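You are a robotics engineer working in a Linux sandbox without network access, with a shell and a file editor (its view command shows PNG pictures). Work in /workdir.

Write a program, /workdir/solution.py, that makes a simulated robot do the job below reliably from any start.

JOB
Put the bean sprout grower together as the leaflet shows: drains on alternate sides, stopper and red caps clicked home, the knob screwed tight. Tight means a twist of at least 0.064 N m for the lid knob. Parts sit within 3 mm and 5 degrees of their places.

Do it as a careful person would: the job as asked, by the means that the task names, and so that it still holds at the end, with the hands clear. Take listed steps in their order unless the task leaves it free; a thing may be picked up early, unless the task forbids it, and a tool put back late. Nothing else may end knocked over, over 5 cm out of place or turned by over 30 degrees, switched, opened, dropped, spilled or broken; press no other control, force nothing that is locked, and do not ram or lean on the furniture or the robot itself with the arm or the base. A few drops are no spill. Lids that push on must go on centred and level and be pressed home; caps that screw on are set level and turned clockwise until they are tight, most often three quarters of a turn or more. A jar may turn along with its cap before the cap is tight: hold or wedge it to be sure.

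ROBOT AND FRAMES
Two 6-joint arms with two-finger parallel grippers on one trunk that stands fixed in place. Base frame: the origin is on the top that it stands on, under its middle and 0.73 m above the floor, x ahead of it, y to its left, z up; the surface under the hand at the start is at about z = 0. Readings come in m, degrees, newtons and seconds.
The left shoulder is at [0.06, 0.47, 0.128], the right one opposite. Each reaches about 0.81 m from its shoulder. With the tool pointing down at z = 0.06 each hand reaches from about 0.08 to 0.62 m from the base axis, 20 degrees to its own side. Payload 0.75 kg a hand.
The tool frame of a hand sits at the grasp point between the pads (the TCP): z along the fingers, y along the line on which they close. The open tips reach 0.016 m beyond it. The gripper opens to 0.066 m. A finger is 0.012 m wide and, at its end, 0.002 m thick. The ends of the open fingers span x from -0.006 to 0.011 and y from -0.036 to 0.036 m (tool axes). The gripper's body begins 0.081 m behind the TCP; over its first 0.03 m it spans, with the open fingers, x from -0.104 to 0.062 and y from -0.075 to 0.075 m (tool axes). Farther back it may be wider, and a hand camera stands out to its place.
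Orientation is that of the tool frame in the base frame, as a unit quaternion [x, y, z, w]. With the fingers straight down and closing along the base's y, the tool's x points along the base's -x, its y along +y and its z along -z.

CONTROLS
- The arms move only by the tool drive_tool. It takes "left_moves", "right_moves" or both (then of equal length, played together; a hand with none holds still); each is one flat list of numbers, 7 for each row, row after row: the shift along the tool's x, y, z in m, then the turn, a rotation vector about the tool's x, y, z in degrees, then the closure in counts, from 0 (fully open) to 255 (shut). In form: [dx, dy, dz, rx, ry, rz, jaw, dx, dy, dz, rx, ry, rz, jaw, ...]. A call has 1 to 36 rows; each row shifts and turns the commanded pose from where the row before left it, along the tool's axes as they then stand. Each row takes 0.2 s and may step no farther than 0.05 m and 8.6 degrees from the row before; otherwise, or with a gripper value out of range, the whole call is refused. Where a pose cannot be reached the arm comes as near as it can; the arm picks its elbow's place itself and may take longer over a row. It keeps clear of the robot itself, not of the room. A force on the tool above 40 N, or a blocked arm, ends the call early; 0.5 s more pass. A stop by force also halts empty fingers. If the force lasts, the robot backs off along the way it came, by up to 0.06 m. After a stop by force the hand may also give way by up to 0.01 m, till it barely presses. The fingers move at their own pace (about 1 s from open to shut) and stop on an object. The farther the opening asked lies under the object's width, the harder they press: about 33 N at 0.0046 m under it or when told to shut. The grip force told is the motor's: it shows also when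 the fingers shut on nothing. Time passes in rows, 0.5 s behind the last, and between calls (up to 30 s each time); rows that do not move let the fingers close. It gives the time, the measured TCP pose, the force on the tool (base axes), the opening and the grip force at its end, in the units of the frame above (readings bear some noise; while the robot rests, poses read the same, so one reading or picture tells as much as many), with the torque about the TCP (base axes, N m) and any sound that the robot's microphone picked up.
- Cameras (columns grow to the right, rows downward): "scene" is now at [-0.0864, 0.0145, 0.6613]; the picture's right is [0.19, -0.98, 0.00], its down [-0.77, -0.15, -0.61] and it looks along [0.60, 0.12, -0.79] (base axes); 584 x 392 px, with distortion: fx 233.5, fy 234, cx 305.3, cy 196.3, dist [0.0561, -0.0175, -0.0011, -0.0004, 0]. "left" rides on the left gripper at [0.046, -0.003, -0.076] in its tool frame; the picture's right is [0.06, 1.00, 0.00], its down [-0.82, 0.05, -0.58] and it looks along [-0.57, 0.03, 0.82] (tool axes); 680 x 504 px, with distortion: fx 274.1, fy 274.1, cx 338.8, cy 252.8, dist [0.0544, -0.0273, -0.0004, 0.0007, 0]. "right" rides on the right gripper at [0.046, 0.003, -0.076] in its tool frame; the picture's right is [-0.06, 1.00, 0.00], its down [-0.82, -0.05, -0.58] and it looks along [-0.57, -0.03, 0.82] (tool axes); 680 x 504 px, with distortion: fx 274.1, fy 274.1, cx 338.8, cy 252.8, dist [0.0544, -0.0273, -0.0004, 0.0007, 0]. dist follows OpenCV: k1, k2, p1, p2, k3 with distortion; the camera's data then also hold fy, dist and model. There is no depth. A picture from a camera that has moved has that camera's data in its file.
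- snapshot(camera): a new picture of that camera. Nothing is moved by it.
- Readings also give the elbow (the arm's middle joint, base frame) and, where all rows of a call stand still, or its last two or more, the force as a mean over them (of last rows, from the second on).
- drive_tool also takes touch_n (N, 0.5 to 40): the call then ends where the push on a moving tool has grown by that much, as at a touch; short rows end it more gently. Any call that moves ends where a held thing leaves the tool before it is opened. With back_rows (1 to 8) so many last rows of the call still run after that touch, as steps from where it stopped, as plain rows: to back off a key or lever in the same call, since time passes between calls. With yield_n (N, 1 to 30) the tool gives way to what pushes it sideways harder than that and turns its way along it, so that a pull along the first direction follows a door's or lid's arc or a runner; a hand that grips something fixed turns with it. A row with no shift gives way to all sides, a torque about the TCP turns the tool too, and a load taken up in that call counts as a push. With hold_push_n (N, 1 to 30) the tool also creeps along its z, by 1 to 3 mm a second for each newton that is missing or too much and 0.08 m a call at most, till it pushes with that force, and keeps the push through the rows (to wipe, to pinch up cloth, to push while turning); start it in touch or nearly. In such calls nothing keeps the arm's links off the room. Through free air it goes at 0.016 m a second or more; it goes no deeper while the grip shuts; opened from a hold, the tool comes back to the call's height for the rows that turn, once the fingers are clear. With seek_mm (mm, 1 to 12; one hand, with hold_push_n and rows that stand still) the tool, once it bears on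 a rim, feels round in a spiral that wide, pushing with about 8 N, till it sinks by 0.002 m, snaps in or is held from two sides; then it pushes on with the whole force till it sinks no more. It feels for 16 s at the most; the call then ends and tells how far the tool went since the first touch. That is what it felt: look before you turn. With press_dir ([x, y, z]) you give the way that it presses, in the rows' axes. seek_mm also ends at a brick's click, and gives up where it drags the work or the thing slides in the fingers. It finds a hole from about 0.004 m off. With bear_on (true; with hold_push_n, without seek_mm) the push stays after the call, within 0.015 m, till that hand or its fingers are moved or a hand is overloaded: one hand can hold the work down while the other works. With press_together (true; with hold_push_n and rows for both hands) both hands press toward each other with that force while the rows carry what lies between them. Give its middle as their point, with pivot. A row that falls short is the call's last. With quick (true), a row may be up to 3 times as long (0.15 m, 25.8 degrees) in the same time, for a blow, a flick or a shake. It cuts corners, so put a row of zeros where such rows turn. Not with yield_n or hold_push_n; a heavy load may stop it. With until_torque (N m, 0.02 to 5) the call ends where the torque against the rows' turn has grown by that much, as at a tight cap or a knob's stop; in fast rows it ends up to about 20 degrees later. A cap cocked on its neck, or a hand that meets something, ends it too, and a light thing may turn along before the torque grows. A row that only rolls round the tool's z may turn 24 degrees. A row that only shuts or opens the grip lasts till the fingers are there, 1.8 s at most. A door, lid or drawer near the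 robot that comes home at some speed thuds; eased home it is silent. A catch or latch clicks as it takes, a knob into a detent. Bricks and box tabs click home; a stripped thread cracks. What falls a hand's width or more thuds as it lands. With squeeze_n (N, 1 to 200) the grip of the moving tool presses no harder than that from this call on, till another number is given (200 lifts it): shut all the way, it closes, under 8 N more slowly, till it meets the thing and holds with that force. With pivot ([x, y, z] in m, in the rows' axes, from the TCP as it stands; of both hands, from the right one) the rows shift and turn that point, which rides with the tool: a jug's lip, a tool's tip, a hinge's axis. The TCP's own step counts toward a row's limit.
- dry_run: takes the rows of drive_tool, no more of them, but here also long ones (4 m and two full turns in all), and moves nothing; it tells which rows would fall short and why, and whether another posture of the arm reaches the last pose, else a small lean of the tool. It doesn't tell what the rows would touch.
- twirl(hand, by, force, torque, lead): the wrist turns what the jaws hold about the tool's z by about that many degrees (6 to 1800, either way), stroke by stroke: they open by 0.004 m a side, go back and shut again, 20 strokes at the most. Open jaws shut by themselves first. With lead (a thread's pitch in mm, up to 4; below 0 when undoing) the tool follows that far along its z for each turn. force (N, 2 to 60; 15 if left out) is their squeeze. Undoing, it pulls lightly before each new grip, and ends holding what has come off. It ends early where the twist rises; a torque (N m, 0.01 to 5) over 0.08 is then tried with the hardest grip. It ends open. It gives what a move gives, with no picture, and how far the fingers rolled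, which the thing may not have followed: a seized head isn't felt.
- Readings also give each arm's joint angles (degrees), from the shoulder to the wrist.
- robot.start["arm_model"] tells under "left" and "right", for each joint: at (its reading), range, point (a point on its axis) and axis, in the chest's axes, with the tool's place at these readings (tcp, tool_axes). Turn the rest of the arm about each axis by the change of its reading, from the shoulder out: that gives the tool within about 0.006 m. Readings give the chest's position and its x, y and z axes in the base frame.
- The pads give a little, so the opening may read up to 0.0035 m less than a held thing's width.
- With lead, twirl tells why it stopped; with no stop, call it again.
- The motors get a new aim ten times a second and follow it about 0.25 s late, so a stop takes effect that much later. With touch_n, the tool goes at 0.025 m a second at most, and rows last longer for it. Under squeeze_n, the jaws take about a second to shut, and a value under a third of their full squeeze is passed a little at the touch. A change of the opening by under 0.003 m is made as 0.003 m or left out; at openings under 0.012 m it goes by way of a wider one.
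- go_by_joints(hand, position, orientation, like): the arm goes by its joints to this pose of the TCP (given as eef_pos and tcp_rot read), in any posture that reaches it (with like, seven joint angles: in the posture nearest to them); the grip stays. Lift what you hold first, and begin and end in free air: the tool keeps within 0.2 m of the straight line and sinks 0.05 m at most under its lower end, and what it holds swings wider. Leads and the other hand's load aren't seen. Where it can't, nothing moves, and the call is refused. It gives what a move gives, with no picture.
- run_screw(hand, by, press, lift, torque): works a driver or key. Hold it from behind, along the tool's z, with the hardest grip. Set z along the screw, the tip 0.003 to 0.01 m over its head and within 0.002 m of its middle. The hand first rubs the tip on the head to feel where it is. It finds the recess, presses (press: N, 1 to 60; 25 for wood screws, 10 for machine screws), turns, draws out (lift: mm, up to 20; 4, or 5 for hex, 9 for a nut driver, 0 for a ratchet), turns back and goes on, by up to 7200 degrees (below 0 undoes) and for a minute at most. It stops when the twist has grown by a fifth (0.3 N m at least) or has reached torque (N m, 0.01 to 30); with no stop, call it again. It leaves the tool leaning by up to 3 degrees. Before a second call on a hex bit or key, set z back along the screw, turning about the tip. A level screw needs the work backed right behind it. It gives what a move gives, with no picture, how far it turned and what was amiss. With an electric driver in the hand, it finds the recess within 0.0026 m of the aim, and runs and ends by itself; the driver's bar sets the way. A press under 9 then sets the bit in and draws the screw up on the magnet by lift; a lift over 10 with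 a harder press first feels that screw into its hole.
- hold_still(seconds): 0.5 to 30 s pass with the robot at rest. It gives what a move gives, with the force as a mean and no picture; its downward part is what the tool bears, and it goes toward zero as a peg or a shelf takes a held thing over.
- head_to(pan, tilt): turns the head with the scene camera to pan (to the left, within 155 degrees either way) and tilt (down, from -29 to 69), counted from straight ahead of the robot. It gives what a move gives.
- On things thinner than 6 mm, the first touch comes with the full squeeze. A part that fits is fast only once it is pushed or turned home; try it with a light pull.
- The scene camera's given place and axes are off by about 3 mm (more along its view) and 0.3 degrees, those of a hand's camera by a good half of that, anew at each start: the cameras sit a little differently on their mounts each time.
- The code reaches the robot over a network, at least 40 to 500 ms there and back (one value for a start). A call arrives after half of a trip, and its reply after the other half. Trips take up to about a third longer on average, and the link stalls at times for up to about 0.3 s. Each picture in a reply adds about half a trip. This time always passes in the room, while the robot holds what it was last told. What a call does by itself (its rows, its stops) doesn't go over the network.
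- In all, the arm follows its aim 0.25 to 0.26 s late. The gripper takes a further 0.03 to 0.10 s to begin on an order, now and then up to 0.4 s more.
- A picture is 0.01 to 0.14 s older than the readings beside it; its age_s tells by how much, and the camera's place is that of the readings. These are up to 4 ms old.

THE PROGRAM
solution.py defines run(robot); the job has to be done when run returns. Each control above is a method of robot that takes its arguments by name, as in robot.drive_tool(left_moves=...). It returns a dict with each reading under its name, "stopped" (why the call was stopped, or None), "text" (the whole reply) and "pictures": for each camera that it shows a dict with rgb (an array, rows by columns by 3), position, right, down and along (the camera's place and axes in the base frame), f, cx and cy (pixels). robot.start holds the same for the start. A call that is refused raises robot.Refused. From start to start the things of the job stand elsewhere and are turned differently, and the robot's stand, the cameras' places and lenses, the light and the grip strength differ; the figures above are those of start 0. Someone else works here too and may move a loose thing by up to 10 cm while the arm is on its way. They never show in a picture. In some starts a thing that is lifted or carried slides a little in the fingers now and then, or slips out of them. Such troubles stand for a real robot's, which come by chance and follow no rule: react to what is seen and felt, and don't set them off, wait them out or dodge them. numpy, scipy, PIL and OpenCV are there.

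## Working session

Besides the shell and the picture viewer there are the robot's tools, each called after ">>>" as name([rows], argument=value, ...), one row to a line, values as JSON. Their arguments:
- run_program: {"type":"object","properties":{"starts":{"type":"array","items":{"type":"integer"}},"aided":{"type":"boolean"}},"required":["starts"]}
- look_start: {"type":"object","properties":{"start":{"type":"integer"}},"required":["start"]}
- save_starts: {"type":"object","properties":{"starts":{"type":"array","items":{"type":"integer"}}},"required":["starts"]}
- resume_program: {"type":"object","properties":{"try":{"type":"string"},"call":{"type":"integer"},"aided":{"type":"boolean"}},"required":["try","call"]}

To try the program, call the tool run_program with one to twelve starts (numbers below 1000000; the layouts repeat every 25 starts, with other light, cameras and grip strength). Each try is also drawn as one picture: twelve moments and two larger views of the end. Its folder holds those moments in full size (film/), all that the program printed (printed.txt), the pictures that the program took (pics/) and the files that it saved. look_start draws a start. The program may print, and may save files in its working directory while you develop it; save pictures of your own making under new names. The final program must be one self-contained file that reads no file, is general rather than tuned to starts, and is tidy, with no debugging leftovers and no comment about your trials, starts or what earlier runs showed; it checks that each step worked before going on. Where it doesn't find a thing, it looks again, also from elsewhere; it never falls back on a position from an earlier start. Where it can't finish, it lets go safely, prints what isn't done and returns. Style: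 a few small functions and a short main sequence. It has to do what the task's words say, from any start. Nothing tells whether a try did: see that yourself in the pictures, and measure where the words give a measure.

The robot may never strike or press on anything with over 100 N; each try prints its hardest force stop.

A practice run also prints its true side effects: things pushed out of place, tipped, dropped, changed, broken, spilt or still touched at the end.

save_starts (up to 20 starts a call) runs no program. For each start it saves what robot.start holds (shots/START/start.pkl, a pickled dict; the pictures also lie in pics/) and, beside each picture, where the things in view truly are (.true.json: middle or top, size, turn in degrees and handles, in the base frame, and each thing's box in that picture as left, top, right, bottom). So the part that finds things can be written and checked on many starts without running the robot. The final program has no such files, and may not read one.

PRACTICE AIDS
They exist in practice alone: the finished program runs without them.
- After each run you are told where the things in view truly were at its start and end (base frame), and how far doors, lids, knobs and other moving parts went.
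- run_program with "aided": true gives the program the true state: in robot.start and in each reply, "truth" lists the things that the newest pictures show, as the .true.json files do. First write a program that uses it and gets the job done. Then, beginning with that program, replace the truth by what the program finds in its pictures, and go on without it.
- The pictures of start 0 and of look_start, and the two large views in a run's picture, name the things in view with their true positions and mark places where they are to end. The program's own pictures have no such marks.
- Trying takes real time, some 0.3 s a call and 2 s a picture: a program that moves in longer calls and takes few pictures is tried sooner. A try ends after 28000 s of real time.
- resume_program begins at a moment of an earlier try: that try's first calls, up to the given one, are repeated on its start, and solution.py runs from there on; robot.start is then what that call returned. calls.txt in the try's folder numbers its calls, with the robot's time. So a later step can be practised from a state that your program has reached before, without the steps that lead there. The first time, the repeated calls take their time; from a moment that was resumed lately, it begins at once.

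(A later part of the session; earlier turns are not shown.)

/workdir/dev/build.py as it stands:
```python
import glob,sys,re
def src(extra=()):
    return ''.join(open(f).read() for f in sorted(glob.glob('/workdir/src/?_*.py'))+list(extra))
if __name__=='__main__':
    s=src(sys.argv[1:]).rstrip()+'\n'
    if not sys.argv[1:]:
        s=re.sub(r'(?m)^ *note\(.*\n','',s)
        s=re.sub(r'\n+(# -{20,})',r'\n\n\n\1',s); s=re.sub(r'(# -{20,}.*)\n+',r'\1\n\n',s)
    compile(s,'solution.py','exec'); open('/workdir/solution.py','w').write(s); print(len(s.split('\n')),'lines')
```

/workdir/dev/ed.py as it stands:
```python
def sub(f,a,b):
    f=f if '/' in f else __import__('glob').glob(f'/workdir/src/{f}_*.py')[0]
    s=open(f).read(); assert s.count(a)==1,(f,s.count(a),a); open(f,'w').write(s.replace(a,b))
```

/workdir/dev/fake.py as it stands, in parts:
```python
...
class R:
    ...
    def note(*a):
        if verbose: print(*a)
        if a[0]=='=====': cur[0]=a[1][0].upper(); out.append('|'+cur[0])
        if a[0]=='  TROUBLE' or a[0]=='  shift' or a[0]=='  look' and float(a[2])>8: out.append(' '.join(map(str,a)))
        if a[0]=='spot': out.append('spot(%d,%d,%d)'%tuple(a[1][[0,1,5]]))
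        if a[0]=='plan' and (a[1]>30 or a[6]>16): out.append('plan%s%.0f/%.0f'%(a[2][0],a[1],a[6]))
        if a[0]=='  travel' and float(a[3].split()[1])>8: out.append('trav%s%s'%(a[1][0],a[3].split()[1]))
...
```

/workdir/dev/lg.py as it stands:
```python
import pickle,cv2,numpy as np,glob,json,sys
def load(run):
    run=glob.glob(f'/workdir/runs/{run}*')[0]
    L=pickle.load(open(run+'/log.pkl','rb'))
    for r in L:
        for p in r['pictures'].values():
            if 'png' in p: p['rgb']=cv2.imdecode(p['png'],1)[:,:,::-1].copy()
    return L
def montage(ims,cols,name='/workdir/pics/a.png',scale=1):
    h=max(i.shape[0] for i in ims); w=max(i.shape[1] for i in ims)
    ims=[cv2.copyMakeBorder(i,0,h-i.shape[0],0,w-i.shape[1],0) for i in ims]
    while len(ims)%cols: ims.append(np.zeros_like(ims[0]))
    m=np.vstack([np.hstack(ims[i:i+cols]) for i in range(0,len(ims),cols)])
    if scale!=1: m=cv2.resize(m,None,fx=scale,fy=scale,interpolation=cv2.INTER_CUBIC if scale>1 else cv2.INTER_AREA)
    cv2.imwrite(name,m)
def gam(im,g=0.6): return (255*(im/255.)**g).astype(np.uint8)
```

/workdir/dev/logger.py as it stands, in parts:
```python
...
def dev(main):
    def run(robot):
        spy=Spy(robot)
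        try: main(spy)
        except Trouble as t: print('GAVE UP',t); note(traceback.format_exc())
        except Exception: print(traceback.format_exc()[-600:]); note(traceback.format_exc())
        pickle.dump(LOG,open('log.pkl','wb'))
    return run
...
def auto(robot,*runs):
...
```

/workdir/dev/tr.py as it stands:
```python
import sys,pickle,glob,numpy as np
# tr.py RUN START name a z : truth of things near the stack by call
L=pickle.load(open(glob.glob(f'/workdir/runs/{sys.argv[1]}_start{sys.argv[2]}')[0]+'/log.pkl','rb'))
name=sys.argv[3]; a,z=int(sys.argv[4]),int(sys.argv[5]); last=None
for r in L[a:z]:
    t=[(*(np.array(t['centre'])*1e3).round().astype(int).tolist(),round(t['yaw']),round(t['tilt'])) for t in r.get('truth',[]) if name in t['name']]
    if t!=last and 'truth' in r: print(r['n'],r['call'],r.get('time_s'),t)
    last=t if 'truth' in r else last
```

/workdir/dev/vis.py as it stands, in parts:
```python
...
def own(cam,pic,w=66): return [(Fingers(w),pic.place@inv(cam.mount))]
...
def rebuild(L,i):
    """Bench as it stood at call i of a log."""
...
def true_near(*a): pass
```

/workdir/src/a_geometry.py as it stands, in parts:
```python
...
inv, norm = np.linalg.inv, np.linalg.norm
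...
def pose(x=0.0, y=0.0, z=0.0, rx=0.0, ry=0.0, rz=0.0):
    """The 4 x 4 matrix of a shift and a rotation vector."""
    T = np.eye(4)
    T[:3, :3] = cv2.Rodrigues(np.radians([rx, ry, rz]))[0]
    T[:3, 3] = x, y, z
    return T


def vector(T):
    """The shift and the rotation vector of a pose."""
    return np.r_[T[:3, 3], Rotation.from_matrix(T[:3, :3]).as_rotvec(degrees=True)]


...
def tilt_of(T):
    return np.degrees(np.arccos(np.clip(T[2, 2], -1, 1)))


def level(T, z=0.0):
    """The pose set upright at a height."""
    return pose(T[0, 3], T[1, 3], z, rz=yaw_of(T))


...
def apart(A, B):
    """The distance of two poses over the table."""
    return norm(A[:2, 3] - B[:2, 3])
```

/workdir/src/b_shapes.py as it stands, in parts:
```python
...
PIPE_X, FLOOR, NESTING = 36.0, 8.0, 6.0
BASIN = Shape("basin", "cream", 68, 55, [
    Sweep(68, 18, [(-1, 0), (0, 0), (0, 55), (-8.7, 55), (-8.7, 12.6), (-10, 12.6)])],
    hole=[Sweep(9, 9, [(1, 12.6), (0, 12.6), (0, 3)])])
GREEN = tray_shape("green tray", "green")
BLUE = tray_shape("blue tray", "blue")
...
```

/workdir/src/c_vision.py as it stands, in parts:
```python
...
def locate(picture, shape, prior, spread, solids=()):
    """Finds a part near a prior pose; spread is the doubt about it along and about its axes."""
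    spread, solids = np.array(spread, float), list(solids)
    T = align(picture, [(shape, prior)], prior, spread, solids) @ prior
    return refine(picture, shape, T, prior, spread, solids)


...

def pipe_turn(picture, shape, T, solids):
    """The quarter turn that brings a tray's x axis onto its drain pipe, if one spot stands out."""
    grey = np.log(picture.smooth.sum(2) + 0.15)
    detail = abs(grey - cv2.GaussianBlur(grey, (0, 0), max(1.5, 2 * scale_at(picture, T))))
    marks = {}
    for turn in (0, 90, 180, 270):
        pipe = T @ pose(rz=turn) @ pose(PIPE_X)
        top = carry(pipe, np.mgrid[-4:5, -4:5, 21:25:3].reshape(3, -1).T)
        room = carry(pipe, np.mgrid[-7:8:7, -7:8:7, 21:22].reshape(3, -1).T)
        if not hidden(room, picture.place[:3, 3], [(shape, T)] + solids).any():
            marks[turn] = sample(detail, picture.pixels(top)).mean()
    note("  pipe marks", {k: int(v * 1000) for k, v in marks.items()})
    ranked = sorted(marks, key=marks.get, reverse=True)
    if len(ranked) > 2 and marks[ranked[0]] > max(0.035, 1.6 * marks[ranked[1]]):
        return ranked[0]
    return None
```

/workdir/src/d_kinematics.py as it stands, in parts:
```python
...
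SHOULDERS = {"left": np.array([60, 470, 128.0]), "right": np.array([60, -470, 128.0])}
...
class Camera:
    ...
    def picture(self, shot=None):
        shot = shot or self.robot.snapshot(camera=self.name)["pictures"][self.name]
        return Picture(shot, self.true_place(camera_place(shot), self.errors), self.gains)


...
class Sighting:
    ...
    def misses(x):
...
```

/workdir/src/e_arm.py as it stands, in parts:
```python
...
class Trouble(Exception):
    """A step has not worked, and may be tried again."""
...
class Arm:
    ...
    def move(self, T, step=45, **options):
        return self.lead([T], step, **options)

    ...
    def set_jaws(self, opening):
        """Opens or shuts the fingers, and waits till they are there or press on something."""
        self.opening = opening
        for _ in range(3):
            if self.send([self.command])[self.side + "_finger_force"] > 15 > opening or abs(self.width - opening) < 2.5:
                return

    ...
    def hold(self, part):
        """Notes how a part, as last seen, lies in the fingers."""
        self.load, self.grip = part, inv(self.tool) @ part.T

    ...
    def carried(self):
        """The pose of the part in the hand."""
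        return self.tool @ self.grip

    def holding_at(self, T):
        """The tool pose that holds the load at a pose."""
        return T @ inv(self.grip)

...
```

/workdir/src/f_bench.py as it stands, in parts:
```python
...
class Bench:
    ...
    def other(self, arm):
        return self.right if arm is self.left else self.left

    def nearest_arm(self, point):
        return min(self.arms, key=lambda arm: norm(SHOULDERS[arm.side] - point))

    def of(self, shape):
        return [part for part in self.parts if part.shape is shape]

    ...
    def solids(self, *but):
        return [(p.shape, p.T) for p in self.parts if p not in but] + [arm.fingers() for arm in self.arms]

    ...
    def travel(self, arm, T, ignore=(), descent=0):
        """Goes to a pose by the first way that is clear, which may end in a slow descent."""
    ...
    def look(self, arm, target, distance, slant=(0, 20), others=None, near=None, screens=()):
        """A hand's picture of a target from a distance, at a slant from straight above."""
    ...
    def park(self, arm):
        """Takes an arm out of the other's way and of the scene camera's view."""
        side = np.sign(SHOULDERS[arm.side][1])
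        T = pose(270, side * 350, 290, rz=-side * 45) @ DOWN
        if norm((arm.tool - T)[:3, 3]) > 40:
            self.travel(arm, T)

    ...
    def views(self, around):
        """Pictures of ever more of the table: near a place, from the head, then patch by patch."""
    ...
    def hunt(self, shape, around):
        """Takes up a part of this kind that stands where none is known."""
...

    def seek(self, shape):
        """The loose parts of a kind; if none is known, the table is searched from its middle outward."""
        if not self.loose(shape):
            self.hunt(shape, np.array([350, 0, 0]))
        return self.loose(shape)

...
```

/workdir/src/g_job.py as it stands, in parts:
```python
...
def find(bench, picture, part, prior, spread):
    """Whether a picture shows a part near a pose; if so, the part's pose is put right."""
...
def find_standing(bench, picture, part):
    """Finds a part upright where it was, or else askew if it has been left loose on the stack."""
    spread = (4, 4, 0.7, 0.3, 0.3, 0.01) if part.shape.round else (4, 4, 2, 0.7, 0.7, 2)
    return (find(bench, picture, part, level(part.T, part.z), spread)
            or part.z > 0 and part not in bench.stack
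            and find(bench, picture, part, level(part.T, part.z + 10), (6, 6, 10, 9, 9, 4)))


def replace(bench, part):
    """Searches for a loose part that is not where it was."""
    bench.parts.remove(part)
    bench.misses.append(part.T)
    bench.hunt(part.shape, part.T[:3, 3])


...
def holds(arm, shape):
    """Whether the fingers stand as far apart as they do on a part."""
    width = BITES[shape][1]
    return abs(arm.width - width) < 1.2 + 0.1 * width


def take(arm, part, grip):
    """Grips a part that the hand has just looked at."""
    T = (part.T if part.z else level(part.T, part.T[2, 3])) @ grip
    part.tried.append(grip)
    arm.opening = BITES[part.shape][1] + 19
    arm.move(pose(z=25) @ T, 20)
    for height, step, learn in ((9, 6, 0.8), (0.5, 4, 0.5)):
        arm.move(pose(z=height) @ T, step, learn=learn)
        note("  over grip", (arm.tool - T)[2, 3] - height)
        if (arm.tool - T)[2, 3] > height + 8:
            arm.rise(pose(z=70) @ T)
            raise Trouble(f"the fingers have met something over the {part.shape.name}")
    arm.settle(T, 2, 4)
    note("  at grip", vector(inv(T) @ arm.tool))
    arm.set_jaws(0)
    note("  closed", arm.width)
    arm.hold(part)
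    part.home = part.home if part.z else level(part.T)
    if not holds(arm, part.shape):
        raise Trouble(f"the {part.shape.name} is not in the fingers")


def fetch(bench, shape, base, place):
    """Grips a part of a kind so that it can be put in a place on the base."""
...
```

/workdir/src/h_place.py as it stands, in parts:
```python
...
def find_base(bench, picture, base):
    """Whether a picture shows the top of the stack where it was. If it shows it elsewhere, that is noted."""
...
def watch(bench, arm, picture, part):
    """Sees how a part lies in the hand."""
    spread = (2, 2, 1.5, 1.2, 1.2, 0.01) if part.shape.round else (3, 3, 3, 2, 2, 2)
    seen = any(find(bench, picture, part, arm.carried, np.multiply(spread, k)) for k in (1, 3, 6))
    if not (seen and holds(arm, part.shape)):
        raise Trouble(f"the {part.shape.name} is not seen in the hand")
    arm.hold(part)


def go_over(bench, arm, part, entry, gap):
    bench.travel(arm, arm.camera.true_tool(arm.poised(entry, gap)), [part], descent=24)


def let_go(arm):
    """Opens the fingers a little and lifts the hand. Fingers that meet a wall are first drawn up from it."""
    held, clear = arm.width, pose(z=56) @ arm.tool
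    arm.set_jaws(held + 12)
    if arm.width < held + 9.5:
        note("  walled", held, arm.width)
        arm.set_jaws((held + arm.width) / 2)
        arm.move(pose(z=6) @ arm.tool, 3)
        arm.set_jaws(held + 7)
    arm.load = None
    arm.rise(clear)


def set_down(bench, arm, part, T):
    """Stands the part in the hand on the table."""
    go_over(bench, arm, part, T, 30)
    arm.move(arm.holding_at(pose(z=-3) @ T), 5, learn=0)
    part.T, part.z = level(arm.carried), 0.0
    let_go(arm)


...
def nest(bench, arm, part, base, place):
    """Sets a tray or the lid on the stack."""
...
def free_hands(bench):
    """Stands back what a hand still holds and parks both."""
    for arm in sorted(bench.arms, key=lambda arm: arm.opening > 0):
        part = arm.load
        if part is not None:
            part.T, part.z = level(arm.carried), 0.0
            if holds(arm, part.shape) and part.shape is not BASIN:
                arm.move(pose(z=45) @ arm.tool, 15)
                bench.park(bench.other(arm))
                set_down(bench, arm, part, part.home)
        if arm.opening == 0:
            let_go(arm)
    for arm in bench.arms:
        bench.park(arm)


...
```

```bash
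cd /workdir; d=$(ls -d runs/043_start361*); echo $d; grep -n "" $d/notes.txt | sed -n '/===== green/,$p' | head -70 | cut -c1-220; cat dev/lm.py; cat dev/vis.py | head -60
```

```text
runs/043_start361
55:===== green tray 61
56:plan 16.209775146912754 left [ 192.41  154.37    0.     -0.     -0.   -102.35] grip 0.0 0.0 place 0.0
57:  look left 0.9
58:  travel left 12 cost 0.0 0.0
59:  find green tray [-0.18  0.01  1.21 -0.16 -0.02 -0.11] share 0.88 count 143 score 0.63
60:  pipe marks {0: 93, 90: 4, 180: 5, 270: 22}
61:plan 16.22661678989474 left [ 192.45  154.55    1.21   -0.13    0.13 -102.46] grip 0.0 0.0 place 0.0
62:  travel left 3 cost 0.0 0.0
63:  find green tray [ 0.02 -0.24  0.66  0.19 -0.02 -0.04] share 0.88 count 83 score 0.67
64:  over grip 0.03991691233054695
65:  over grip 0.33638622333979384
66:  at grip [-0.73  0.82 -0.84 -0.11 -0.09  0.07]
67:  closed 2.1
68:  travel left 4 cost 0.1 0.1
69:  find green tray [ 1.48  0.2   0.37 -0.51  0.01 -0.08] share 0.97 count 31 score 0.50
70:  look right 2.6
71:  travel right 9 cost 0.0 0.0
72:  find basin [ 3.92  2.79 -1.07  0.19  0.51  0.22] share 0.92 count 218 score 0.14
73:  travel left 7 cost 0.0 0.0
74:   # 75 drive_tool stopped in row 7 (left hand): the held thing left the tool; the commanded pose is now the measured one ['stopped in row 7 (left hand): the held thing left the tool; the commanded pose is now the mea
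75:  TROUBLE the left arm has not got there 75
76:  travel left 10 cost 0.0 0.0
77:  travel right 8 cost 0.0 0.0
78:  look right 0.9
79:  travel right 9 cost 0.0 0.0
80:  find basin [ 1.39 -2.52  0.85 -0.1   0.69 -0.23] share 0.55 count 82 score 0.13
81:plan 7.634721754583851 left [212.35  -8.84   0.     0.     0.   -88.38] grip 90.0 0.0 place 0.0
82:  travel right 9 cost 0.0 0.0
83:  travel left 12 cost 0.0 0.0
84:  find green tray [ 0.44 -3.77 -0.42 -0.01 -0.01  0.2 ] share 0.09 count 5 score -0.00
85:  travel left 12 cost 0.0 0.0
86:  look right 0.8
87:  travel right 9 cost 0.0 0.0
88:  travel right 9 cost 0.0 0.0
89:  look left 1.0
90:  travel left 11 cost 0.0 0.0
91:  travel left 11 cost 0.0 0.0
92:  look right 0.8
93:  travel right 6 cost 0.0 0.0
94:  travel right 5 cost 0.0 0.0
95:  look left 0.7
96:  travel left 10 cost 0.0 0.0
97:  look left 1.2
98:  travel left 8 cost 0.0 0.0
99:  travel left 9 cost 0.0 0.0
100:  look right 0.9
101:  travel right 5 cost 0.0 0.0
102:  travel right 6 cost 0.0 0.0
103:  look left 0.7
104:  travel left 6 cost 0.0 0.0
105:  travel left 6 cost 0.0 0.0
106:  look right 0.9
107:  travel right 8 cost 0.0 0.0
108:  travel right 8 cost 0.0 0.0
109:  look left 0.8
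110:  travel left 6 cost 0.0 0.0
111:  travel left 6 cost 0.0 0.0
112:  look right 0.5
113:  travel right 4 cost 0.0 0.0
114:  travel right 4 cost 0.0 0.0
115:  look left 0.8
116:  travel left 5 cost 0.0 0.0
117:  TROUBLE the green tray is not to be seen 117
118:  travel left 5 cost 0.0 0.0
119:  look right 1.0
120:  travel right 9 cost 0.0 0.0
121:  find basin [-0.82  0.53  0.68  0.02  1.3   0.06] share 0.61 count 114 score 0.17
122:plan 20.0 left [400.89 178.89   0.    -0.    -0.   -91.58] grip -90.00000000000001 0.0 place 0.0
123:  travel right 9 cost 0.0 0.0
124:  look left 1.0
import sys,pickle,glob,cv2,numpy as np
# lm.py RUN START from to [cam] [cols] [scale] : montage from log.pkl by call number
L=pickle.load(open(glob.glob(f'/workdir/runs/{sys.argv[1]}_start{sys.argv[2]}')[0]+'/log.pkl','rb'))
a,b=int(sys.argv[3]),int(sys.argv[4]); cam=sys.argv[5].strip('-') if len(sys.argv)>5 else ''
cols=int(sys.argv[6]) if len(sys.argv)>6 else 4; sc=float(sys.argv[7]) if len(sys.argv)>7 else 0.5
ims=[]
for r in L[a:b+1]:
    for c,p in r['pictures'].items():
        if cam in c:
            im=cv2.resize(cv2.imdecode(p['png'],1),(int(680*sc),int(504*sc)),interpolation=cv2.INTER_AREA); cv2.putText(im,f"{r['n']} {c} {r['call']}",(4,14),0,0.5,(0,255,255),1); ims.append(im)
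print(len(ims))
while len(ims)%cols: ims.append(ims[0]*0)
cv2.imwrite('/workdir/pics/a.png',np.vstack([np.hstack(ims[i:i+cols]) for i in range(0,len(ims),cols)]))
from lg import *
import build, time
exec(compile(build.src(),'sol','exec'))
np.set_printoptions(precision=2,suppress=True,linewidth=170)
NAMES={'drip basin':BASIN,'sprouting tray':GREEN,'watering tray':BLUE,'seed mesh':MESH,'grower lid':LID,'siphon cap':CAP,'lid knob':KNOB,'basin stopper':STOPPER}
def truth(things):
    return [(NAMES[t['name']],pose(t['centre'][0]*1e3,t['centre'][1]*1e3,t['foot_top_z'][0]*1e3,rz=t['yaw'])) for t in things if t['name'] in NAMES]
def start(n): return pickle.load(open(f'/workdir/shots/{n}/start.pkl','rb'))
def tru(n,c='scene'): return truth(json.load(open(f'/workdir/shots/{n}/pics/000_{c}.true.json'))['things'])
def alltru(n):
    out=[]
    for c in('scene','left','right'):
        for s,T in tru(n,c):
            if not any(s is s2 and apart(T,T2)<3 for s2,T2 in out): out.append((s,T))
    return out
def show(pic,items,solids=(),scale=2,tint=None,box=None):
    base=np.clip(pic.rgb[:,:,::-1],0,1)**0.75 if tint is None else np.dstack([np.clip(pic.tint(*tint)*0.8+0.4,0,1)]*3)
    im=cv2.resize((base*255).astype(np.uint8),None,fx=scale,fy=scale,interpolation=cv2.INTER_CUBIC)
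    for s,T in items:
        P,N,o=seen_edges(pic,s,T,[x for x in solids if not(x[0] is s and norm((x[1]-T)[:3,3])<25)])
        if len(P)==0: continue
        uv=pic.pixels(carry(T,P)); off,st=find_steps(pic,s,T,(P,N,o),1.5,True)
        for u,a,b in zip(uv,off,st):
            cv2.circle(im,tuple(np.round(((u+.5)*scale-.5)*8).astype(int).tolist()),9,(255,0,255) if abs(a)<.6 and b>.012 else (0,255,255),-1,cv2.LINE_AA,3)
    if box is not None: im=im[max(0,int(box[1]*scale)):int(box[3]*scale),max(0,int(box[0]*scale)):int(box[2]*scale)]
    return im
def crop(pic,s,T,items=None,solids=(),size=360,tint=None,rad=None):
    c=pic.pixels(carry(T,np.array([0,0,s.height/2]))); r=(rad or s.half*1.5+8)*scale_at(pic,T); k=size/(2*r)
    big=show(pic,[(s,T)] if items is None else items,solids,scale=min(k,6),tint=tint); k0=min(k,6)
    M=np.array([[k/k0,0,size/2-(c[0]+.5)*k],[0,k/k0,size/2-(c[1]+.5)*k]])
    return cv2.warpAffine(big,M,(size,size))
def txt(im,t,y=16): cv2.putText(im,t,(3,y),0,0.5,(0,0,0),3); cv2.putText(im,t,(3,y),0,0.5,(255,255,255),1); return im
class Fake:
    def __init__(s,start): s.start=start
def own(cam,pic,w=66): return [(Fingers(w),pic.place@inv(cam.mount))]
def replay(run):
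    L=load(run); out=[]; last={}
    for i,r in enumerate(L):
        for k in('left_grip_width','right_grip_width'):
            if k in r: last[k]=r[k]*1000
        for c,p in r['pictures'].items(): out.append((i,c,p,last.get(c+'_grip_width'),r['tag']))
    return L,out
def note(*a): pass
def rebuild(L,i):
    """Bench as it stood at call i of a log."""
    b=Bench(Fake(L[0])); st=L[i]['state']; by={s.name:s for s in KIT}
    b.parts=[Part(by[n],T) for n,T in st['parts']]
    for p,(_,T) in zip(b.parts,st['parts']): p.T=T
    for c in(b.head,b.left.camera,b.right.camera): c.errors=st['errors'][c.name]
    for a in b.arms: a.joints,a.command,a.band,a.width=st['arms'][a.side]
    for r in L[1:i]:
        if 'scene' in r['pictures'] and r['call']=='snapshot': b.overviews.append(b.head.picture(r['pictures']['scene'])); break
    b.map_clutter(); return b
def true_near(*a): pass
```

```bash
cd /workdir/dev; python3 lm.py 043 361 70 100 - 4 0.5; python3 tr.py 043 361 "sprouting tray" 70 84; grep -n "^7[45] " ../runs/043_start361/calls.txt | cut -c1-300
```

```text
10
70 drive_tool 135.8 [(190, 155, 51, -103, 1), (239, 348, 22, -67, 0), (397, 181, 22, -91, 0)]
71 drive_tool 137.3 [(149, 129, 106, -89, 0), (239, 348, 22, -67, 0), (397, 181, 22, -91, 0)]
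72 snapshot None [(149, 128, 107, -89, 0), (239, 348, 22, -67, 0), (397, 181, 22, -91, 0)]
73 drive_tool 140.3 [(149, 128, 108, -89, 0), (239, 348, 22, -67, 0), (397, 181, 22, -91, 0)]
75 drive_tool 143.1 [(190, 52, 77, -93, 0), (239, 348, 22, -67, 0), (397, 181, 22, -91, 0)]
74:74 140.5 s snapshot
75:75 143.1 s drive_tool
```

View /workdir/pics/a.png

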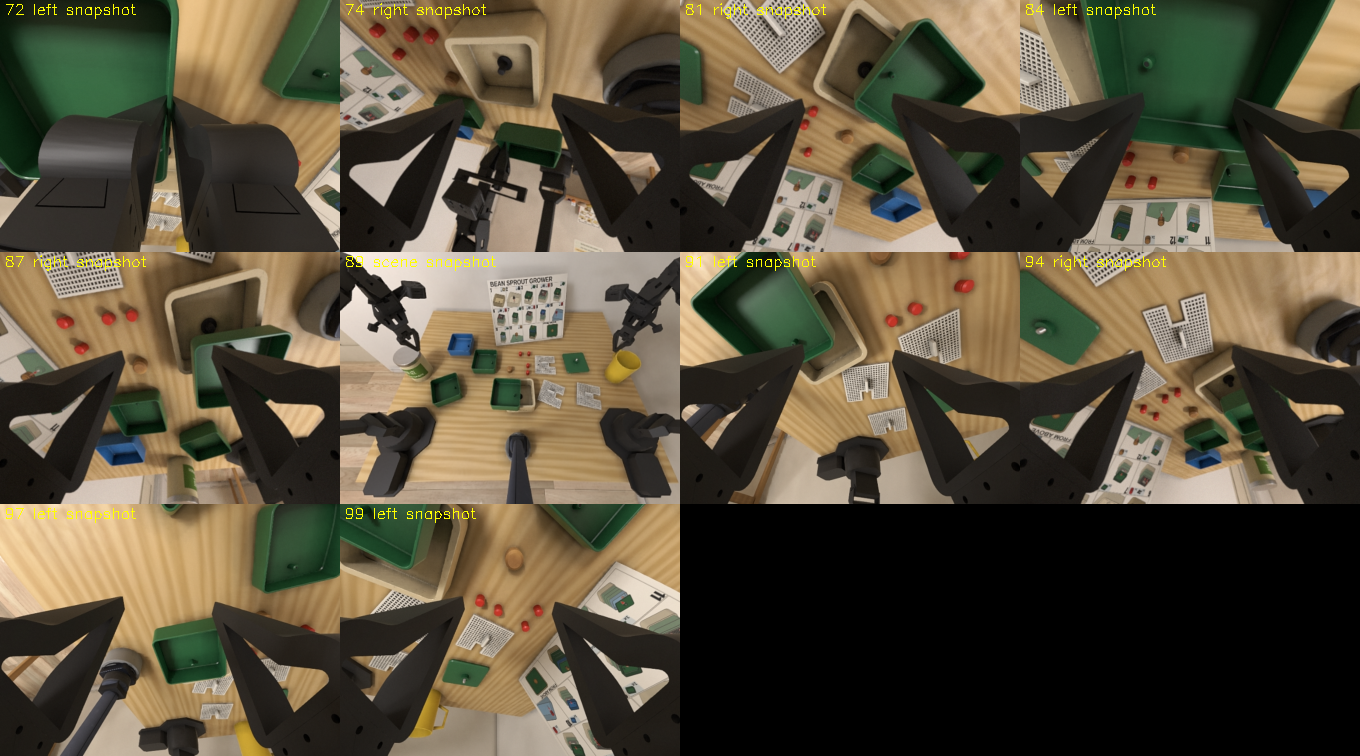

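```bash
cd /workdir/dev; cp -r ../src src_bak11; cat > fall1.py <<'EOF'
from vis import *
L=load('043_start361')
b=rebuild(L,81)
part=min(b.of(GREEN),key=lambda p:apart(p.T,pose(212,-9)))
b.parts.remove(part)
for i in (81,87,89,91):
    for c,p in L[i]['pictures'].items():
        cam={'scene':b.head,'left':b.left.camera,'right':b.right.camera}[c]
        pic=cam.picture(p); solids=[(q.shape,q.T) for q in b.parts]+(own(cam,pic) if c!='scene' else [])
        t=time.time(); fits=[]
        for x,y,z in itertools.product((-60,0,60),(-60,0,60),(15,55)):
            T=pose(x,y,z)@part.T
            for spread in ((20,20,12,10,10,10),(5,5,5,4,4,3)):
                f=locate(pic,GREEN,T,spread,solids); T=f.T
            fits.append(f)
        fits.sort(key=lambda f:-f.score*f.count)
        print(i,c,'%.1fs'%(time.time()-t))
        for f in fits[:5]: print('   ',vector(f.T),'%.2f %d %.2f'%(f.share,f.count,f.score))
EOF
cat lg.py | head -30; python3 fall1.py
```

```text
import pickle,cv2,numpy as np,glob,json,sys
def load(run):
    run=glob.glob(f'/workdir/runs/{run}*')[0]
    L=pickle.load(open(run+'/log.pkl','rb'))
    for r in L:
        for p in r['pictures'].values():
            if 'png' in p: p['rgb']=cv2.imdecode(p['png'],1)[:,:,::-1].copy()
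    return L
def montage(ims,cols,name='/workdir/pics/a.png',scale=1):
    h=max(i.shape[0] for i in ims); w=max(i.shape[1] for i in ims)
    ims=[cv2.copyMakeBorder(i,0,h-i.shape[0],0,w-i.shape[1],0) for i in ims]
    while len(ims)%cols: ims.append(np.zeros_like(ims[0]))
    m=np.vstack([np.hstack(ims[i:i+cols]) for i in range(0,len(ims),cols)])
    if scale!=1: m=cv2.resize(m,None,fx=scale,fy=scale,interpolation=cv2.INTER_CUBIC if scale>1 else cv2.INTER_AREA)
    cv2.imwrite(name,m)
def gam(im,g=0.6): return (255*(im/255.)**g).astype(np.uint8)
81 right 3.6s
    [191.68  48.43  54.82   1.17  -0.83 -93.08] 0.87 156 0.34
    [191.66  48.44  54.83   1.12  -0.73 -93.06] 0.86 155 0.34
    [191.67  48.45  54.84   1.14  -0.76 -93.07] 0.86 155 0.34
    [191.65  48.45  54.83   1.12  -0.75 -93.08] 0.86 155 0.34
    [213.63  55.94   6.84   2.74 -10.14 -94.99] 0.67 74 0.20
87 right 3.8s
    [191.13  48.84  53.77  -0.19  -0.22 -92.76] 0.97 137 0.24
    [191.07  48.91  53.73  -0.23  -0.09 -92.73] 0.96 136 0.24
    [191.06  48.92  53.72  -0.22  -0.07 -92.74] 0.96 136 0.24
    [191.06  48.92  53.72  -0.23  -0.09 -92.72] 0.96 136 0.24
    [191.02  49.03  53.54  -0.2    0.   -92.71] 0.96 135 0.24
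89 scene 2.3s
    [192.9   50.74  51.8    0.02   2.46 -92.64] 1.00 126 0.74
    [193.12  50.84  51.4    0.12   2.46 -92.64] 1.00 126 0.74
    [192.93  50.8   51.74   0.07   2.48 -92.63] 1.00 126 0.74
    [193.12  50.83  51.38   0.1    2.42 -92.63] 1.00 126 0.74
    [193.26  50.86  51.14   0.15   2.31 -92.65] 1.00 126 0.74
91 left 2.4s
    [193.54  51.27  55.46   0.08  -0.22 -92.82] 0.85 124 0.28
    [193.53  51.26  55.47   0.05  -0.21 -92.82] 0.85 124 0.28
    [193.54  51.28  55.46   0.1   -0.18 -92.82] 0.85 124 0.28
    [169.95  26.16  24.82 -25.81  -1.71 -89.09] 0.55 70 0.18
    [174.22  45.37  30.59  -0.34  20.17 -93.56] 0.48 70 0.17
```

```bash
cd /workdir/dev; cat ed.py; cat > e1.py <<'EOF'
from ed import sub
sub('c','''def pipe_turn(''','''def search_askew(picture, shape, priors, solids):
    """The parts of a kind that the picture shows at any slant near some rough poses, the clearest first."""
    rough = [locate(picture, shape, T, (20, 20, 12, 10, 10, 10), solids).T for T in priors]
    fits = [locate(picture, shape, T, (5, 5, 5, 4, 4, 3), solids) for T in rough]
    note("  askew", [(vector(f.T).round(), round(f.share, 2), f.count, round(f.score, 2)) for f in sorted(fits, key=lambda f: -f.score * f.count)[:3]])
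    clear = [fit for fit in fits if fit.share > 0.75 and fit.count > 70 and fit.score > 0.18]
    return sorted(clear, key=lambda fit: -fit.score * fit.count)


def pipe_turn(''')
sub('f','''    def seek(self, shape):''','''    def find_fallen(self, part):
        """Takes up a part that may lie at a slant or on top of another, near where it was. True if it is seen."""
        top = max((p.z + p.shape.height for p in self.stack), default=BASIN.height)
        priors = [pose(x, y) @ level(part.T, z) for x in (-65, 0, 65) for y in (-65, 0, 65) for z in (12, 40, top)]
        for picture in itertools.islice(self.views(level(part.T, top / 2)[:3, 3]), 4):
            for fit in search_askew(picture, part.shape, priors, self.solids()):
                if all(norm((fit.T - p.T)[:3, 3]) > 20 for p in self.of(part.shape)):
                    part.z, part.drain_known = fit.T[2, 3] * (fit.T[2, 3] > 5), False
                    part.T = fit.T if part.z else level(fit.T)
                    note("  fallen", vector(fit.T), true_near(part.shape, fit.T))
                    self.parts.append(part)
                    return True
        return False

    def seek(self, shape):''')
sub('g','''    """Finds a part upright where it was, or else askew if it has been left loose on the stack."""
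    spread = (4, 4, 0.7, 0.3, 0.3, 0.01) if part.shape.round else (4, 4, 2, 0.7, 0.7, 2)
    return (find(bench, picture, part, level(part.T, part.z), spread)
            or part.z > 0 and part not in bench.stack
            and find(bench, picture, part, level(part.T, part.z + 10), (6, 6, 10, 9, 9, 4)))
''','''    """Finds a part upright where it was, or else askew if it lies loose on another."""
    tries = [(level(part.T, part.z), (4, 4, 0.7, 0.3, 0.3, 0.01) if part.shape.round else (4, 4, 2, 0.7, 0.7, 2))]
    if part.z > 0 and part not in bench.stack:
        as_seen = [(part.T, (4, 4, 4, 3, 3, 3))] if tilt_of(part.T) > 3 and not part.shape.round else []
        tries = as_seen + tries + [(level(part.T, part.z + 10), (6, 6, 10, 9, 9, 4))]
    return any(find(bench, picture, part, prior, spread) for prior, spread in tries)
''')
sub('g','''    bench.misses.append(part.T)
    bench.hunt(part.shape, part.T[:3, 3])
''','''    if part.shape.round or not (part.z and bench.find_fallen(part)):
        bench.misses.append(part.T)
        bench.hunt(part.shape, part.T[:3, 3])
''')
sub('g','''    arm.hold(part)
    part.home = part.home if part.z else level(part.T)
    if not holds(arm, part.shape):
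        raise Trouble(f"the {part.shape.name} is not in the fingers")
''','''    if not holds(arm, part.shape):
        raise Trouble(f"the {part.shape.name} is not in the fingers")
    arm.hold(part)
    part.home = part.home if part.z else level(part.T)
''')
sub('h','''    """Stands back what a hand still holds and parks both."""
    for arm in sorted(bench.arms, key=lambda arm: arm.opening > 0):
        part = arm.load
        if part is not None:
            part.T, part.z = level(arm.carried), 0.0
            if holds(arm, part.shape) and part.shape is not BASIN:
                arm.move(pose(z=45) @ arm.tool, 15)
                bench.park(bench.other(arm))
                set_down(bench, arm, part, part.home)
        if arm.opening == 0:
            let_go(arm)
    for arm in bench.arms:
        bench.park(arm)
''','''    """Stands back what a hand still holds, parks both, and searches for what has fallen from them."""
    fallen = []
    for arm in sorted(bench.arms, key=lambda arm: arm.opening > 0):
        part = arm.load
        if part is not None and part.shape is BASIN:
            part.T = level(arm.carried)
        elif part is not None and holds(arm, part.shape):
            arm.move(pose(z=45) @ arm.tool, 15)
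            bench.park(bench.other(arm))
            set_down(bench, arm, part, part.home)
        elif part is not None:
            part.T, part.z = level(arm.carried), max(arm.carried[2, 3], 1)
            fallen.append(part)
        if arm.opening == 0:
            let_go(arm)
    for arm in bench.arms:
        bench.park(arm)
    for part in fallen:
        replace(bench, part)
''')
sub('h','''    let_go(arm)
    part.z = goal[2, 3]
''','''    let_go(arm)
    part.T, part.z = goal, goal[2, 3]
''')
EOF
python3 e1.py; grep -n "held thing" ../runs/0[2-4]*/notes.txt | cut -c1-120; cat k4.py
```

```text
def sub(f,a,b):
    f=f if '/' in f else __import__('glob').glob(f'/workdir/src/{f}_*.py')[0]
    s=open(f).read(); assert s.count(a)==1,(f,s.count(a),a); open(f,'w').write(s.replace(a,b))
../runs/025_start230/notes.txt:326:   # 339 drive_tool stopped in row 4 (right hand): the held thing left the tool; the 
../runs/027_start307/notes.txt:278:   # 300 drive_tool stopped in row 4 (left hand): the held thing left the tool; the c
../runs/032_start318/notes.txt:401:   # 401 drive_tool stopped in row 4 (right hand): the held thing left the tool; the 
../runs/034_start336/notes.txt:249:   # 255 drive_tool stopped in row 3 (left hand): the held thing left the tool; the c
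../runs/039_start347/notes.txt:69:   # 79 drive_tool stopped in row 4 (left hand): the held thing left the tool; the com
../runs/039_start352/notes.txt:144:   # 140 drive_tool stopped in row 3 (left hand): the held thing left the tool; the c
../runs/043_start361/notes.txt:74:   # 75 drive_tool stopped in row 7 (left hand): the held thing left the tool; the com
../runs/043_start361/notes.txt:169:   # 156 drive_tool stopped in row 11 (left hand): the held thing left the tool; the 
def main(robot):
    bench=auto(robot,'039_')
    lid=[p for p in bench.stack if p.shape is LID][0]
    put(bench, KNOB, lid, pose(z=24), screw_on)
    print('done'); free_hands(bench)
run=dev(main)
```

```bash
cd /workdir/dev; cat > k5.py <<'EOF'
def main(robot):
    bench=auto(robot,'043_')
    arm=[a for a in bench.arms if a.load][0]; part=arm.load; shape=part.shape
    base=[p for p in bench.stack if p.shape in (BASIN,GREEN,BLUE)][-1]
    place=pose(z=base.shape.height-NESTING,rz=0 if base.shape is BASIN else 180); turned=place
    cases={BASIN:((3,22,20),(0,95,15),(30,50,25),(-18,-15,30))}.get(base.shape,((3,20,20),(10,50,20),(-15,-15,30),(0,85,15)))
    for dx,dy,dz in cases:
        note('######## drop',dx,dy,dz,robot.n)
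        dy*=np.sign(SHOULDERS[arm.side][1])
        try:
            T=pose(dx,dy,dz)@base.T@place@pose(rz=5)
            bench.travel(arm,arm.holding_at(pose(z=25)@T),[part]); arm.move(arm.holding_at(T),10)
            arm.set_jaws(arm.width+14); arm.move(pose(z=40)@arm.tool,20); arm.set_jaws(0)
            free_hands(bench)
            top = base.T[:3, 3] + (0, 0, base.shape.height)
            find_base(bench, bench.look(bench.nearest_arm(top), top, 230, (10, 45)), base)
            arm,part,turned=fetch(bench,shape,base,place)
            arm.move(pose(z=30)@arm.tool,15)
            print('retaken',dx,dy,robot.n)
        except Trouble as t:
            print('trouble',t,robot.n); note(traceback.format_exc()); return
    nest(bench,arm,part,base,turned)
    print('done'); free_hands(bench)
run=dev(main)
EOF
python3 build.py logger.py k5.py; python3 - <<'EOF'
import pickle,glob
for s in (356,357,358):
    L=pickle.load(open(glob.glob(f'/workdir/runs/043_start{s}')[0]+'/log.pkl','rb'))
    prev=None; out=[]
    for r in L:
        h=[(k,v[1][0]) for k,v in r.get('state',{}).get('hands',{}).items() if v[1]]
        if h and h!=prev: out.append((r['n'],h[0]))
        prev=h
    print(s,[o for o in out if 'tray' in o[1][1] or 'lid' in o[1][1]])
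EOF
```

```text
1885 lines
356 [(76, ('left', 'green tray')), (154, ('left', 'green tray')), (225, ('left', 'green tray')), (296, ('left', 'blue tray')), (349, ('right', 'lid'))]
357 [(85, ('left', 'green tray')), (164, ('left', 'green tray')), (239, ('left', 'green tray')), (324, ('left', 'blue tray')), (388, ('right', 'lid'))]
358 [(75, ('left', 'green tray')), (144, ('left', 'green tray')), (219, ('left', 'green tray')), (292, ('left', 'blue tray')), (346, ('right', 'lid'))]
```

>>> resume_program(try="043_start358", call=75, aided=true)

```text
start 358: the program ran to its end; ended at 284 s after 76 calls; force stops 0; side effects: none; picture: runs/044_start358/film.png
truly, at the start (base frame, m): drip basin middle [0.257, 0.02, 0.028], turned -92.0 degrees; sprouting tray middle [0.229, 0.175, 0.022], turned -84.0 degrees; seed mesh middle [0.206, -0.157, 0.012], turned -62.0 degrees; sprouting tray middle [0.261, 0.354, 0.022], turned -95.0 degrees; seed mesh middle [0.216, -0.323, 0.012], turned -72.0 degrees; sprouting tray middle [0.437, 0.178, 0.022], turned -95.0 degrees; seed mesh middle [0.385, -0.148, 0.012], turned -94.0 degrees; watering tray middle [0.465, 0.352, 0.022], turned -110.0 degrees; grower lid middle [0.433, -0.333, 0.018], turned -90.0 degrees; basin stopper middle [0.509, 0.004, 0.017], turned -99.0 degrees; siphon cap middle [0.342, 0.131, 0.012], turned -73.0 degrees; siphon cap middle [0.365, -0.059, 0.012], turned -91.0 degrees; siphon cap middle [0.445, 0.044, 0.012], turned -81.0 degrees; siphon cap middle [0.482, -0.094, 0.012], turned -84.0 degrees; lid knob middle [0.359, -0.005, 0.013], turned -85.0 degrees; sprout grower leaflet middle [0.649, -0.099, 0.133], turned -92.0 degrees
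truly, at the end (base frame, m): drip basin middle [0.22, 0.014, 0.028], turned -90.0 degrees; sprouting tray middle [0.202, 0.001, 0.077], turned -85.0 degrees; seed mesh middle [0.206, -0.157, 0.012], turned -62.0 degrees; sprouting tray middle [0.261, 0.354, 0.022], turned -95.0 degrees; seed mesh middle [0.216, -0.323, 0.012], turned -72.0 degrees; sprouting tray middle [0.437, 0.178, 0.022], turned -95.0 degrees; seed mesh middle [0.385, -0.148, 0.012], turned -94.0 degrees; watering tray middle [0.465, 0.352, 0.022], turned -110.0 degrees; grower lid middle [0.433, -0.333, 0.018], turned -90.0 degrees; siphon cap middle [0.342, 0.131, 0.012], turned -73.0 degrees; siphon cap middle [0.365, -0.059, 0.012], turned -91.0 degrees; siphon cap middle [0.445, 0.044, 0.012], turned -81.0 degrees; lid knob middle [0.359, -0.005, 0.013], turned -85.0 degrees; sprout grower leaflet middle [0.649, -0.099, 0.133], turned -92.0 degrees
retaken 3 22.0 96
retaken 0 95.0 118
retaken 30 50.0 139
trouble the left arm has not got there 151
```

>>> resume_program(try="043_start358", call=144, aided=true)

```text
start 358: the program ran to its end; ended at 242 s after 0 calls; force stops 0; side effects: gr tray is still touched; picture: runs/045_start358/film.png
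truly, at the start (base frame, m): drip basin middle [0.257, 0.02, 0.028], turned -92.0 degrees; sprouting tray middle [0.229, 0.175, 0.022], turned -84.0 degrees; seed mesh middle [0.206, -0.157, 0.012], turned -62.0 degrees; sprouting tray middle [0.261, 0.354, 0.022], turned -95.0 degrees; seed mesh middle [0.216, -0.323, 0.012], turned -72.0 degrees; sprouting tray middle [0.437, 0.178, 0.022], turned -95.0 degrees; seed mesh middle [0.385, -0.148, 0.012], turned -94.0 degrees; watering tray middle [0.465, 0.352, 0.022], turned -110.0 degrees; grower lid middle [0.433, -0.333, 0.018], turned -90.0 degrees; basin stopper middle [0.509, 0.004, 0.017], turned -99.0 degrees; siphon cap middle [0.342, 0.131, 0.012], turned -73.0 degrees; siphon cap middle [0.365, -0.059, 0.012], turned -91.0 degrees; siphon cap middle [0.445, 0.044, 0.012], turned -81.0 degrees; siphon cap middle [0.482, -0.094, 0.012], turned -84.0 degrees; lid knob middle [0.359, -0.005, 0.013], turned -85.0 degrees; sprout grower leaflet middle [0.649, -0.099, 0.133], turned -92.0 degrees
truly, at the end (base frame, m): drip basin middle [0.22, 0.014, 0.028], turned -90.0 degrees; sprouting tray middle [0.22, 0.014, 0.071], turned -90.0 degrees; seed mesh middle [0.22, 0.015, 0.069], turned -90.0 degrees; sprouting tray middle [0.261, 0.353, 0.052], turned -95.0 degrees; seed mesh middle [0.216, -0.323, 0.012], turned -72.0 degrees; sprouting tray middle [0.437, 0.178, 0.022], turned -95.0 degrees; seed mesh middle [0.385, -0.148, 0.012], turned -94.0 degrees; watering tray middle [0.465, 0.352, 0.022], turned -110.0 degrees; grower lid middle [0.433, -0.333, 0.018], turned -90.0 degrees; siphon cap middle [0.22, -0.022, 0.069], turned -149.0 degrees; siphon cap middle [0.365, -0.059, 0.012], turned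 -91.0 degrees; siphon cap middle [0.445, 0.044, 0.012], turned -81.0 degrees; siphon cap middle [0.482, -0.094, 0.012], turned -84.0 degrees; lid knob middle [0.359, -0.005, 0.013], turned -85.0 degrees; mung bean tin middle [0.342, 0.51, 0.067], turned -90.0 degrees; rinsing jug middle [0.351, -0.51, 0.06], turned -90.0 degrees
Traceback (most recent call last):
  File "solution.py", line 1828, in run
    try: main(spy)
         ~~~~^^^^^
  File "solution.py", line 1862, in main
    bench=auto(robot,'043_')
  File "solution.py", line 1860, in auto
    raise Exception('no match %s'%t)
Exception: no match 242.4
```

```bash
cd /workdir; cut -c1-260 runs/044_start358/notes.txt | grep -v travel; cd dev; python3 tr.py 044 358 "sprouting tray" 76 151 | cut -c1-70 | uniq -f3 | head -50; sed -n '143,146p' ../runs/043_start358/calls.txt
```

```text
######## drop 3 22 20 75
  look left 0.8
  askew [(array([217.,  34.,  52.,  -4.,  -2., -86.]), np.float64(0.95), np.int64(126), np.float64(0.59)), (array([218.,  37.,  56.,  -0.,  -0., -86.]), np.float64(0.92), np.int64(130), np.float64(0.54)), (array([218.,  37.,  56.,  -0.,  -0., -86.]), np.float6
  fallen [217.27  34.23  51.85  -3.5   -2.14 -85.74] <220 38 77 yaw -86 tilt 0>
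  look left 0.7
  find basin [2.98 4.42 0.82 0.   0.16 0.18] share 0.88 count 119 score 0.23
plan 2.2166575151861747 left [217.27  34.23  51.85  -3.5   -2.14 -85.74] grip 90.0 0.0 place 0.0
  look left 0.8
  find green tray [-3.18  0.16  4.71  0.95  3.64  0.09] share 0.91 count 146 score 0.74
  pipe marks {0: 110, 90: 11, 180: 20, 270: 17}
plan 2.5641505789416943 left [217.25  37.71  56.35  -0.01   0.08 -85.69] grip 90.0 0.0 place 0.0
  find green tray [ 0.87 -1.    4.52  0.01 -0.06 -0.15] share 0.89 count 123 score 0.67
  over grip 1.2587551368706897
  over grip -0.18077903003594997
  at grip [ 0.07 -0.27 -0.32  0.19  0.04  0.01]
  closed 2.2
######## drop 0 95 15 96
  look left 0.9
  askew [(array([204., 128.,  29., -23., -23., -88.]), np.float64(1.0), np.int64(148), np.float64(0.5)), (array([204., 128.,  29., -23., -23., -88.]), np.float64(1.0), np.int64(148), np.float64(0.5)), (array([204., 128.,  29., -23., -23., -88.]), np.float64(1.
  fallen [204.26 128.32  28.89 -23.5  -23.12 -88.07] <206 140 47 yaw -90 tilt 30>
  look left 0.3
  find basin [-0.79 -0.22  0.22  0.01  0.52 -0.01] share 0.99 count 161 score 0.69
plan 11.624887574052163 left [204.26 128.32  28.89 -23.5  -23.12 -88.07] grip 180.0 0.0 place 0.0
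  look left 0.7
  find green tray [ 1.01 -0.54  0.52 -0.02 -0.46 -0.32] share 0.98 count 190 score 0.45
  pipe marks {0: 110, 90: 7, 180: 10, 270: 20}
plan 11.570347224185408 left [203.73 127.7   29.84 -23.83 -23.55 -88.32] grip 180.0 0.0 place 0.0
  find green tray [-4.14 -1.49  0.5  -0.37  0.51  0.64] share 0.96 count 170 score 0.41
  over grip 0.6025050464148478
  over grip 0.2507332739143422
  at grip [ 0.94 -0.66 -0.34  0.3  -0.11  0.11]
  closed 2.2
######## drop 30 50 25 118
  look left 0.8
  askew [(array([249.,  62.,  55.,  -1.,   0., -86.]), np.float64(1.0), np.int64(133), np.float64(0.52)), (array([249.,  63.,  55.,  -1.,   0., -86.]), np.float64(1.0), np.int64(133), np.float64(0.52)), (array([249.,  63.,  55.,  -1.,   0., -86.]), np.float64(
  fallen [249.2   62.45  55.21  -0.57   0.13 -85.76] <251 64 77 yaw -86 tilt 0>
  look left 0.6
  find basin [-0.24 -0.42  0.57 -0.04  0.03 -0.1 ] share 0.98 count 85 score 0.57
plan 5.867595338274059 left [249.2   62.45  55.21  -0.57   0.13 -85.76] grip -90.00000000000001 0.0 place 0.0
  look left 0.5
  find green tray [ 0.07 -1.01  0.9  -0.3  -0.16 -0.13] share 0.94 count 143 score 0.74
  pipe marks {0: 120, 90: 11, 180: 19, 270: 23}
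plan 5.801773003769748 left [248.2   62.31  56.1   -0.36   0.1  -85.89] grip -90.00000000000001 0.0 place 0.0
  find green tray [-0.45  0.58  0.76 -0.17  0.06  0.  ] share 0.98 count 123 score 0.74
  over grip 0.3136002084452656
  over grip 0.10544208934059895
  at grip [ 0.14 -0.36 -0.61  0.22 -0.13 -0.03]
  closed 2.2
######## drop -18 -15 30 139
  look right 1.1
  askew [(array([196.,   3.,  53.,  -1.,   8., -84.]), np.float64(0.88), np.int64(113), np.float64(0.47)), (array([197.,   3.,  52.,  -1.,   8., -84.]), np.float64(0.87), np.int64(110), np.float64(0.48)), (array([197.,   3.,  52.,  -1.,   7., -84.]), np.float6
  fallen [196.28   2.82  52.86  -1.12   8.06 -84.29] <202 1 77 yaw -85 tilt 0>
  look left 1.1
   # 150 drive_tool None ['left hand out of reach, approached as far as the arm can: row 14 (row 14: the arm would meet the other arm; short by 0.037 m and 5.0 degrees)', 'the right wrist leant on something, up to 10 N']
   # 151 go_by_joints None ['the right wrist leant on something, up to 10 N']
Traceback (most recent call last):
  File "solution.py", line 1876, in main
    find_base(bench, bench.look(bench.nearest_arm(top), top, 230, (10, 45)), base)
                     ~~~~~~~~~~^^^^^^^^^^^^^^^^^^^^^^^^^^^^^^^^^^^^^^^^^^^^
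  File "solution.py", line 1047, in look
    return arm.follow(path + arm.line(path[-1], arm.camera.joints_for(T), 8) if descent else path[:-1])
           ~~~~~~~~~~^^^^^^^^^^^^^^^^^^^^^^^^^^^^^^^^^^^^^^^^^^^^^^^^^^^^^^^^^^^^^^^^^^^^^^^^^^^^^^^^^^
  File "solution.py", line 819, in follow
    reply = self.send(commands)
  File "solution.py", line 797, in send
    raise Stopped(f"the {self.side} arm has not got there", reply["stopped"] or "")
<run_path>.Stopped: the left arm has not got there

76 drive_tool 147.9 [(219, 37, 114, -86, 1), (261, 354, 22, -95, 0), (
77 drive_tool 149.3 [(219, 38, 89, -86, 1), (261, 354, 22, -95, 0), (4
78 drive_tool 150.3 [(220, 38, 77, -86, 0), (261, 354, 22, -95, 0), (4
95 drive_tool 182.3 [(220, 37, 77, -86, 0), (261, 354, 22, -95, 0), (4
96 drive_tool 183.5 [(219, 37, 101, -85, 1), (261, 354, 22, -95, 0), (
97 drive_tool 184.9 [(221, 108, 107, -85, 0), (261, 354, 22, -95, 0), 
98 drive_tool 186.3 [(221, 107, 85, -85, 0), (261, 354, 22, -95, 0), (
99 drive_tool 187.3 [(221, 109, 71, -85, 13), (261, 354, 22, -95, 0), 
100 drive_tool 188.7 [(222, 87, 80, -85, 40), (261, 354, 22, -95, 0), 
101 drive_tool 189.7 [(206, 140, 47, -90, 30), (261, 354, 22, -95, 0),
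118 drive_tool 225.5 [(207, 140, 77, -91, 30), (261, 354, 22, -95, 0),
119 drive_tool 227.7 [(250, 63, 119, -86, 1), (261, 354, 22, -95, 0), 
120 drive_tool 229.2 [(250, 63, 94, -86, 1), (261, 354, 22, -95, 0), (
121 drive_tool 230.2 [(251, 64, 77, -86, 0), (261, 354, 22, -95, 0), (
139 drive_tool 260.0 [(251, 65, 104, -85, 1), (261, 354, 22, -95, 0), 
140 drive_tool 261.2 [(201, 1, 125, -85, 1), (261, 354, 22, -95, 0), (
141 drive_tool 262.6 [(202, 0, 100, -85, 1), (261, 354, 22, -95, 0), (
142 drive_tool 263.6 [(202, 1, 77, -85, 0), (261, 354, 22, -95, 0), (4
143 241.0 s drive_tool
144 242.2 s drive_tool
145 247.5 s drive_tool
146 247.6 s snapshot
```

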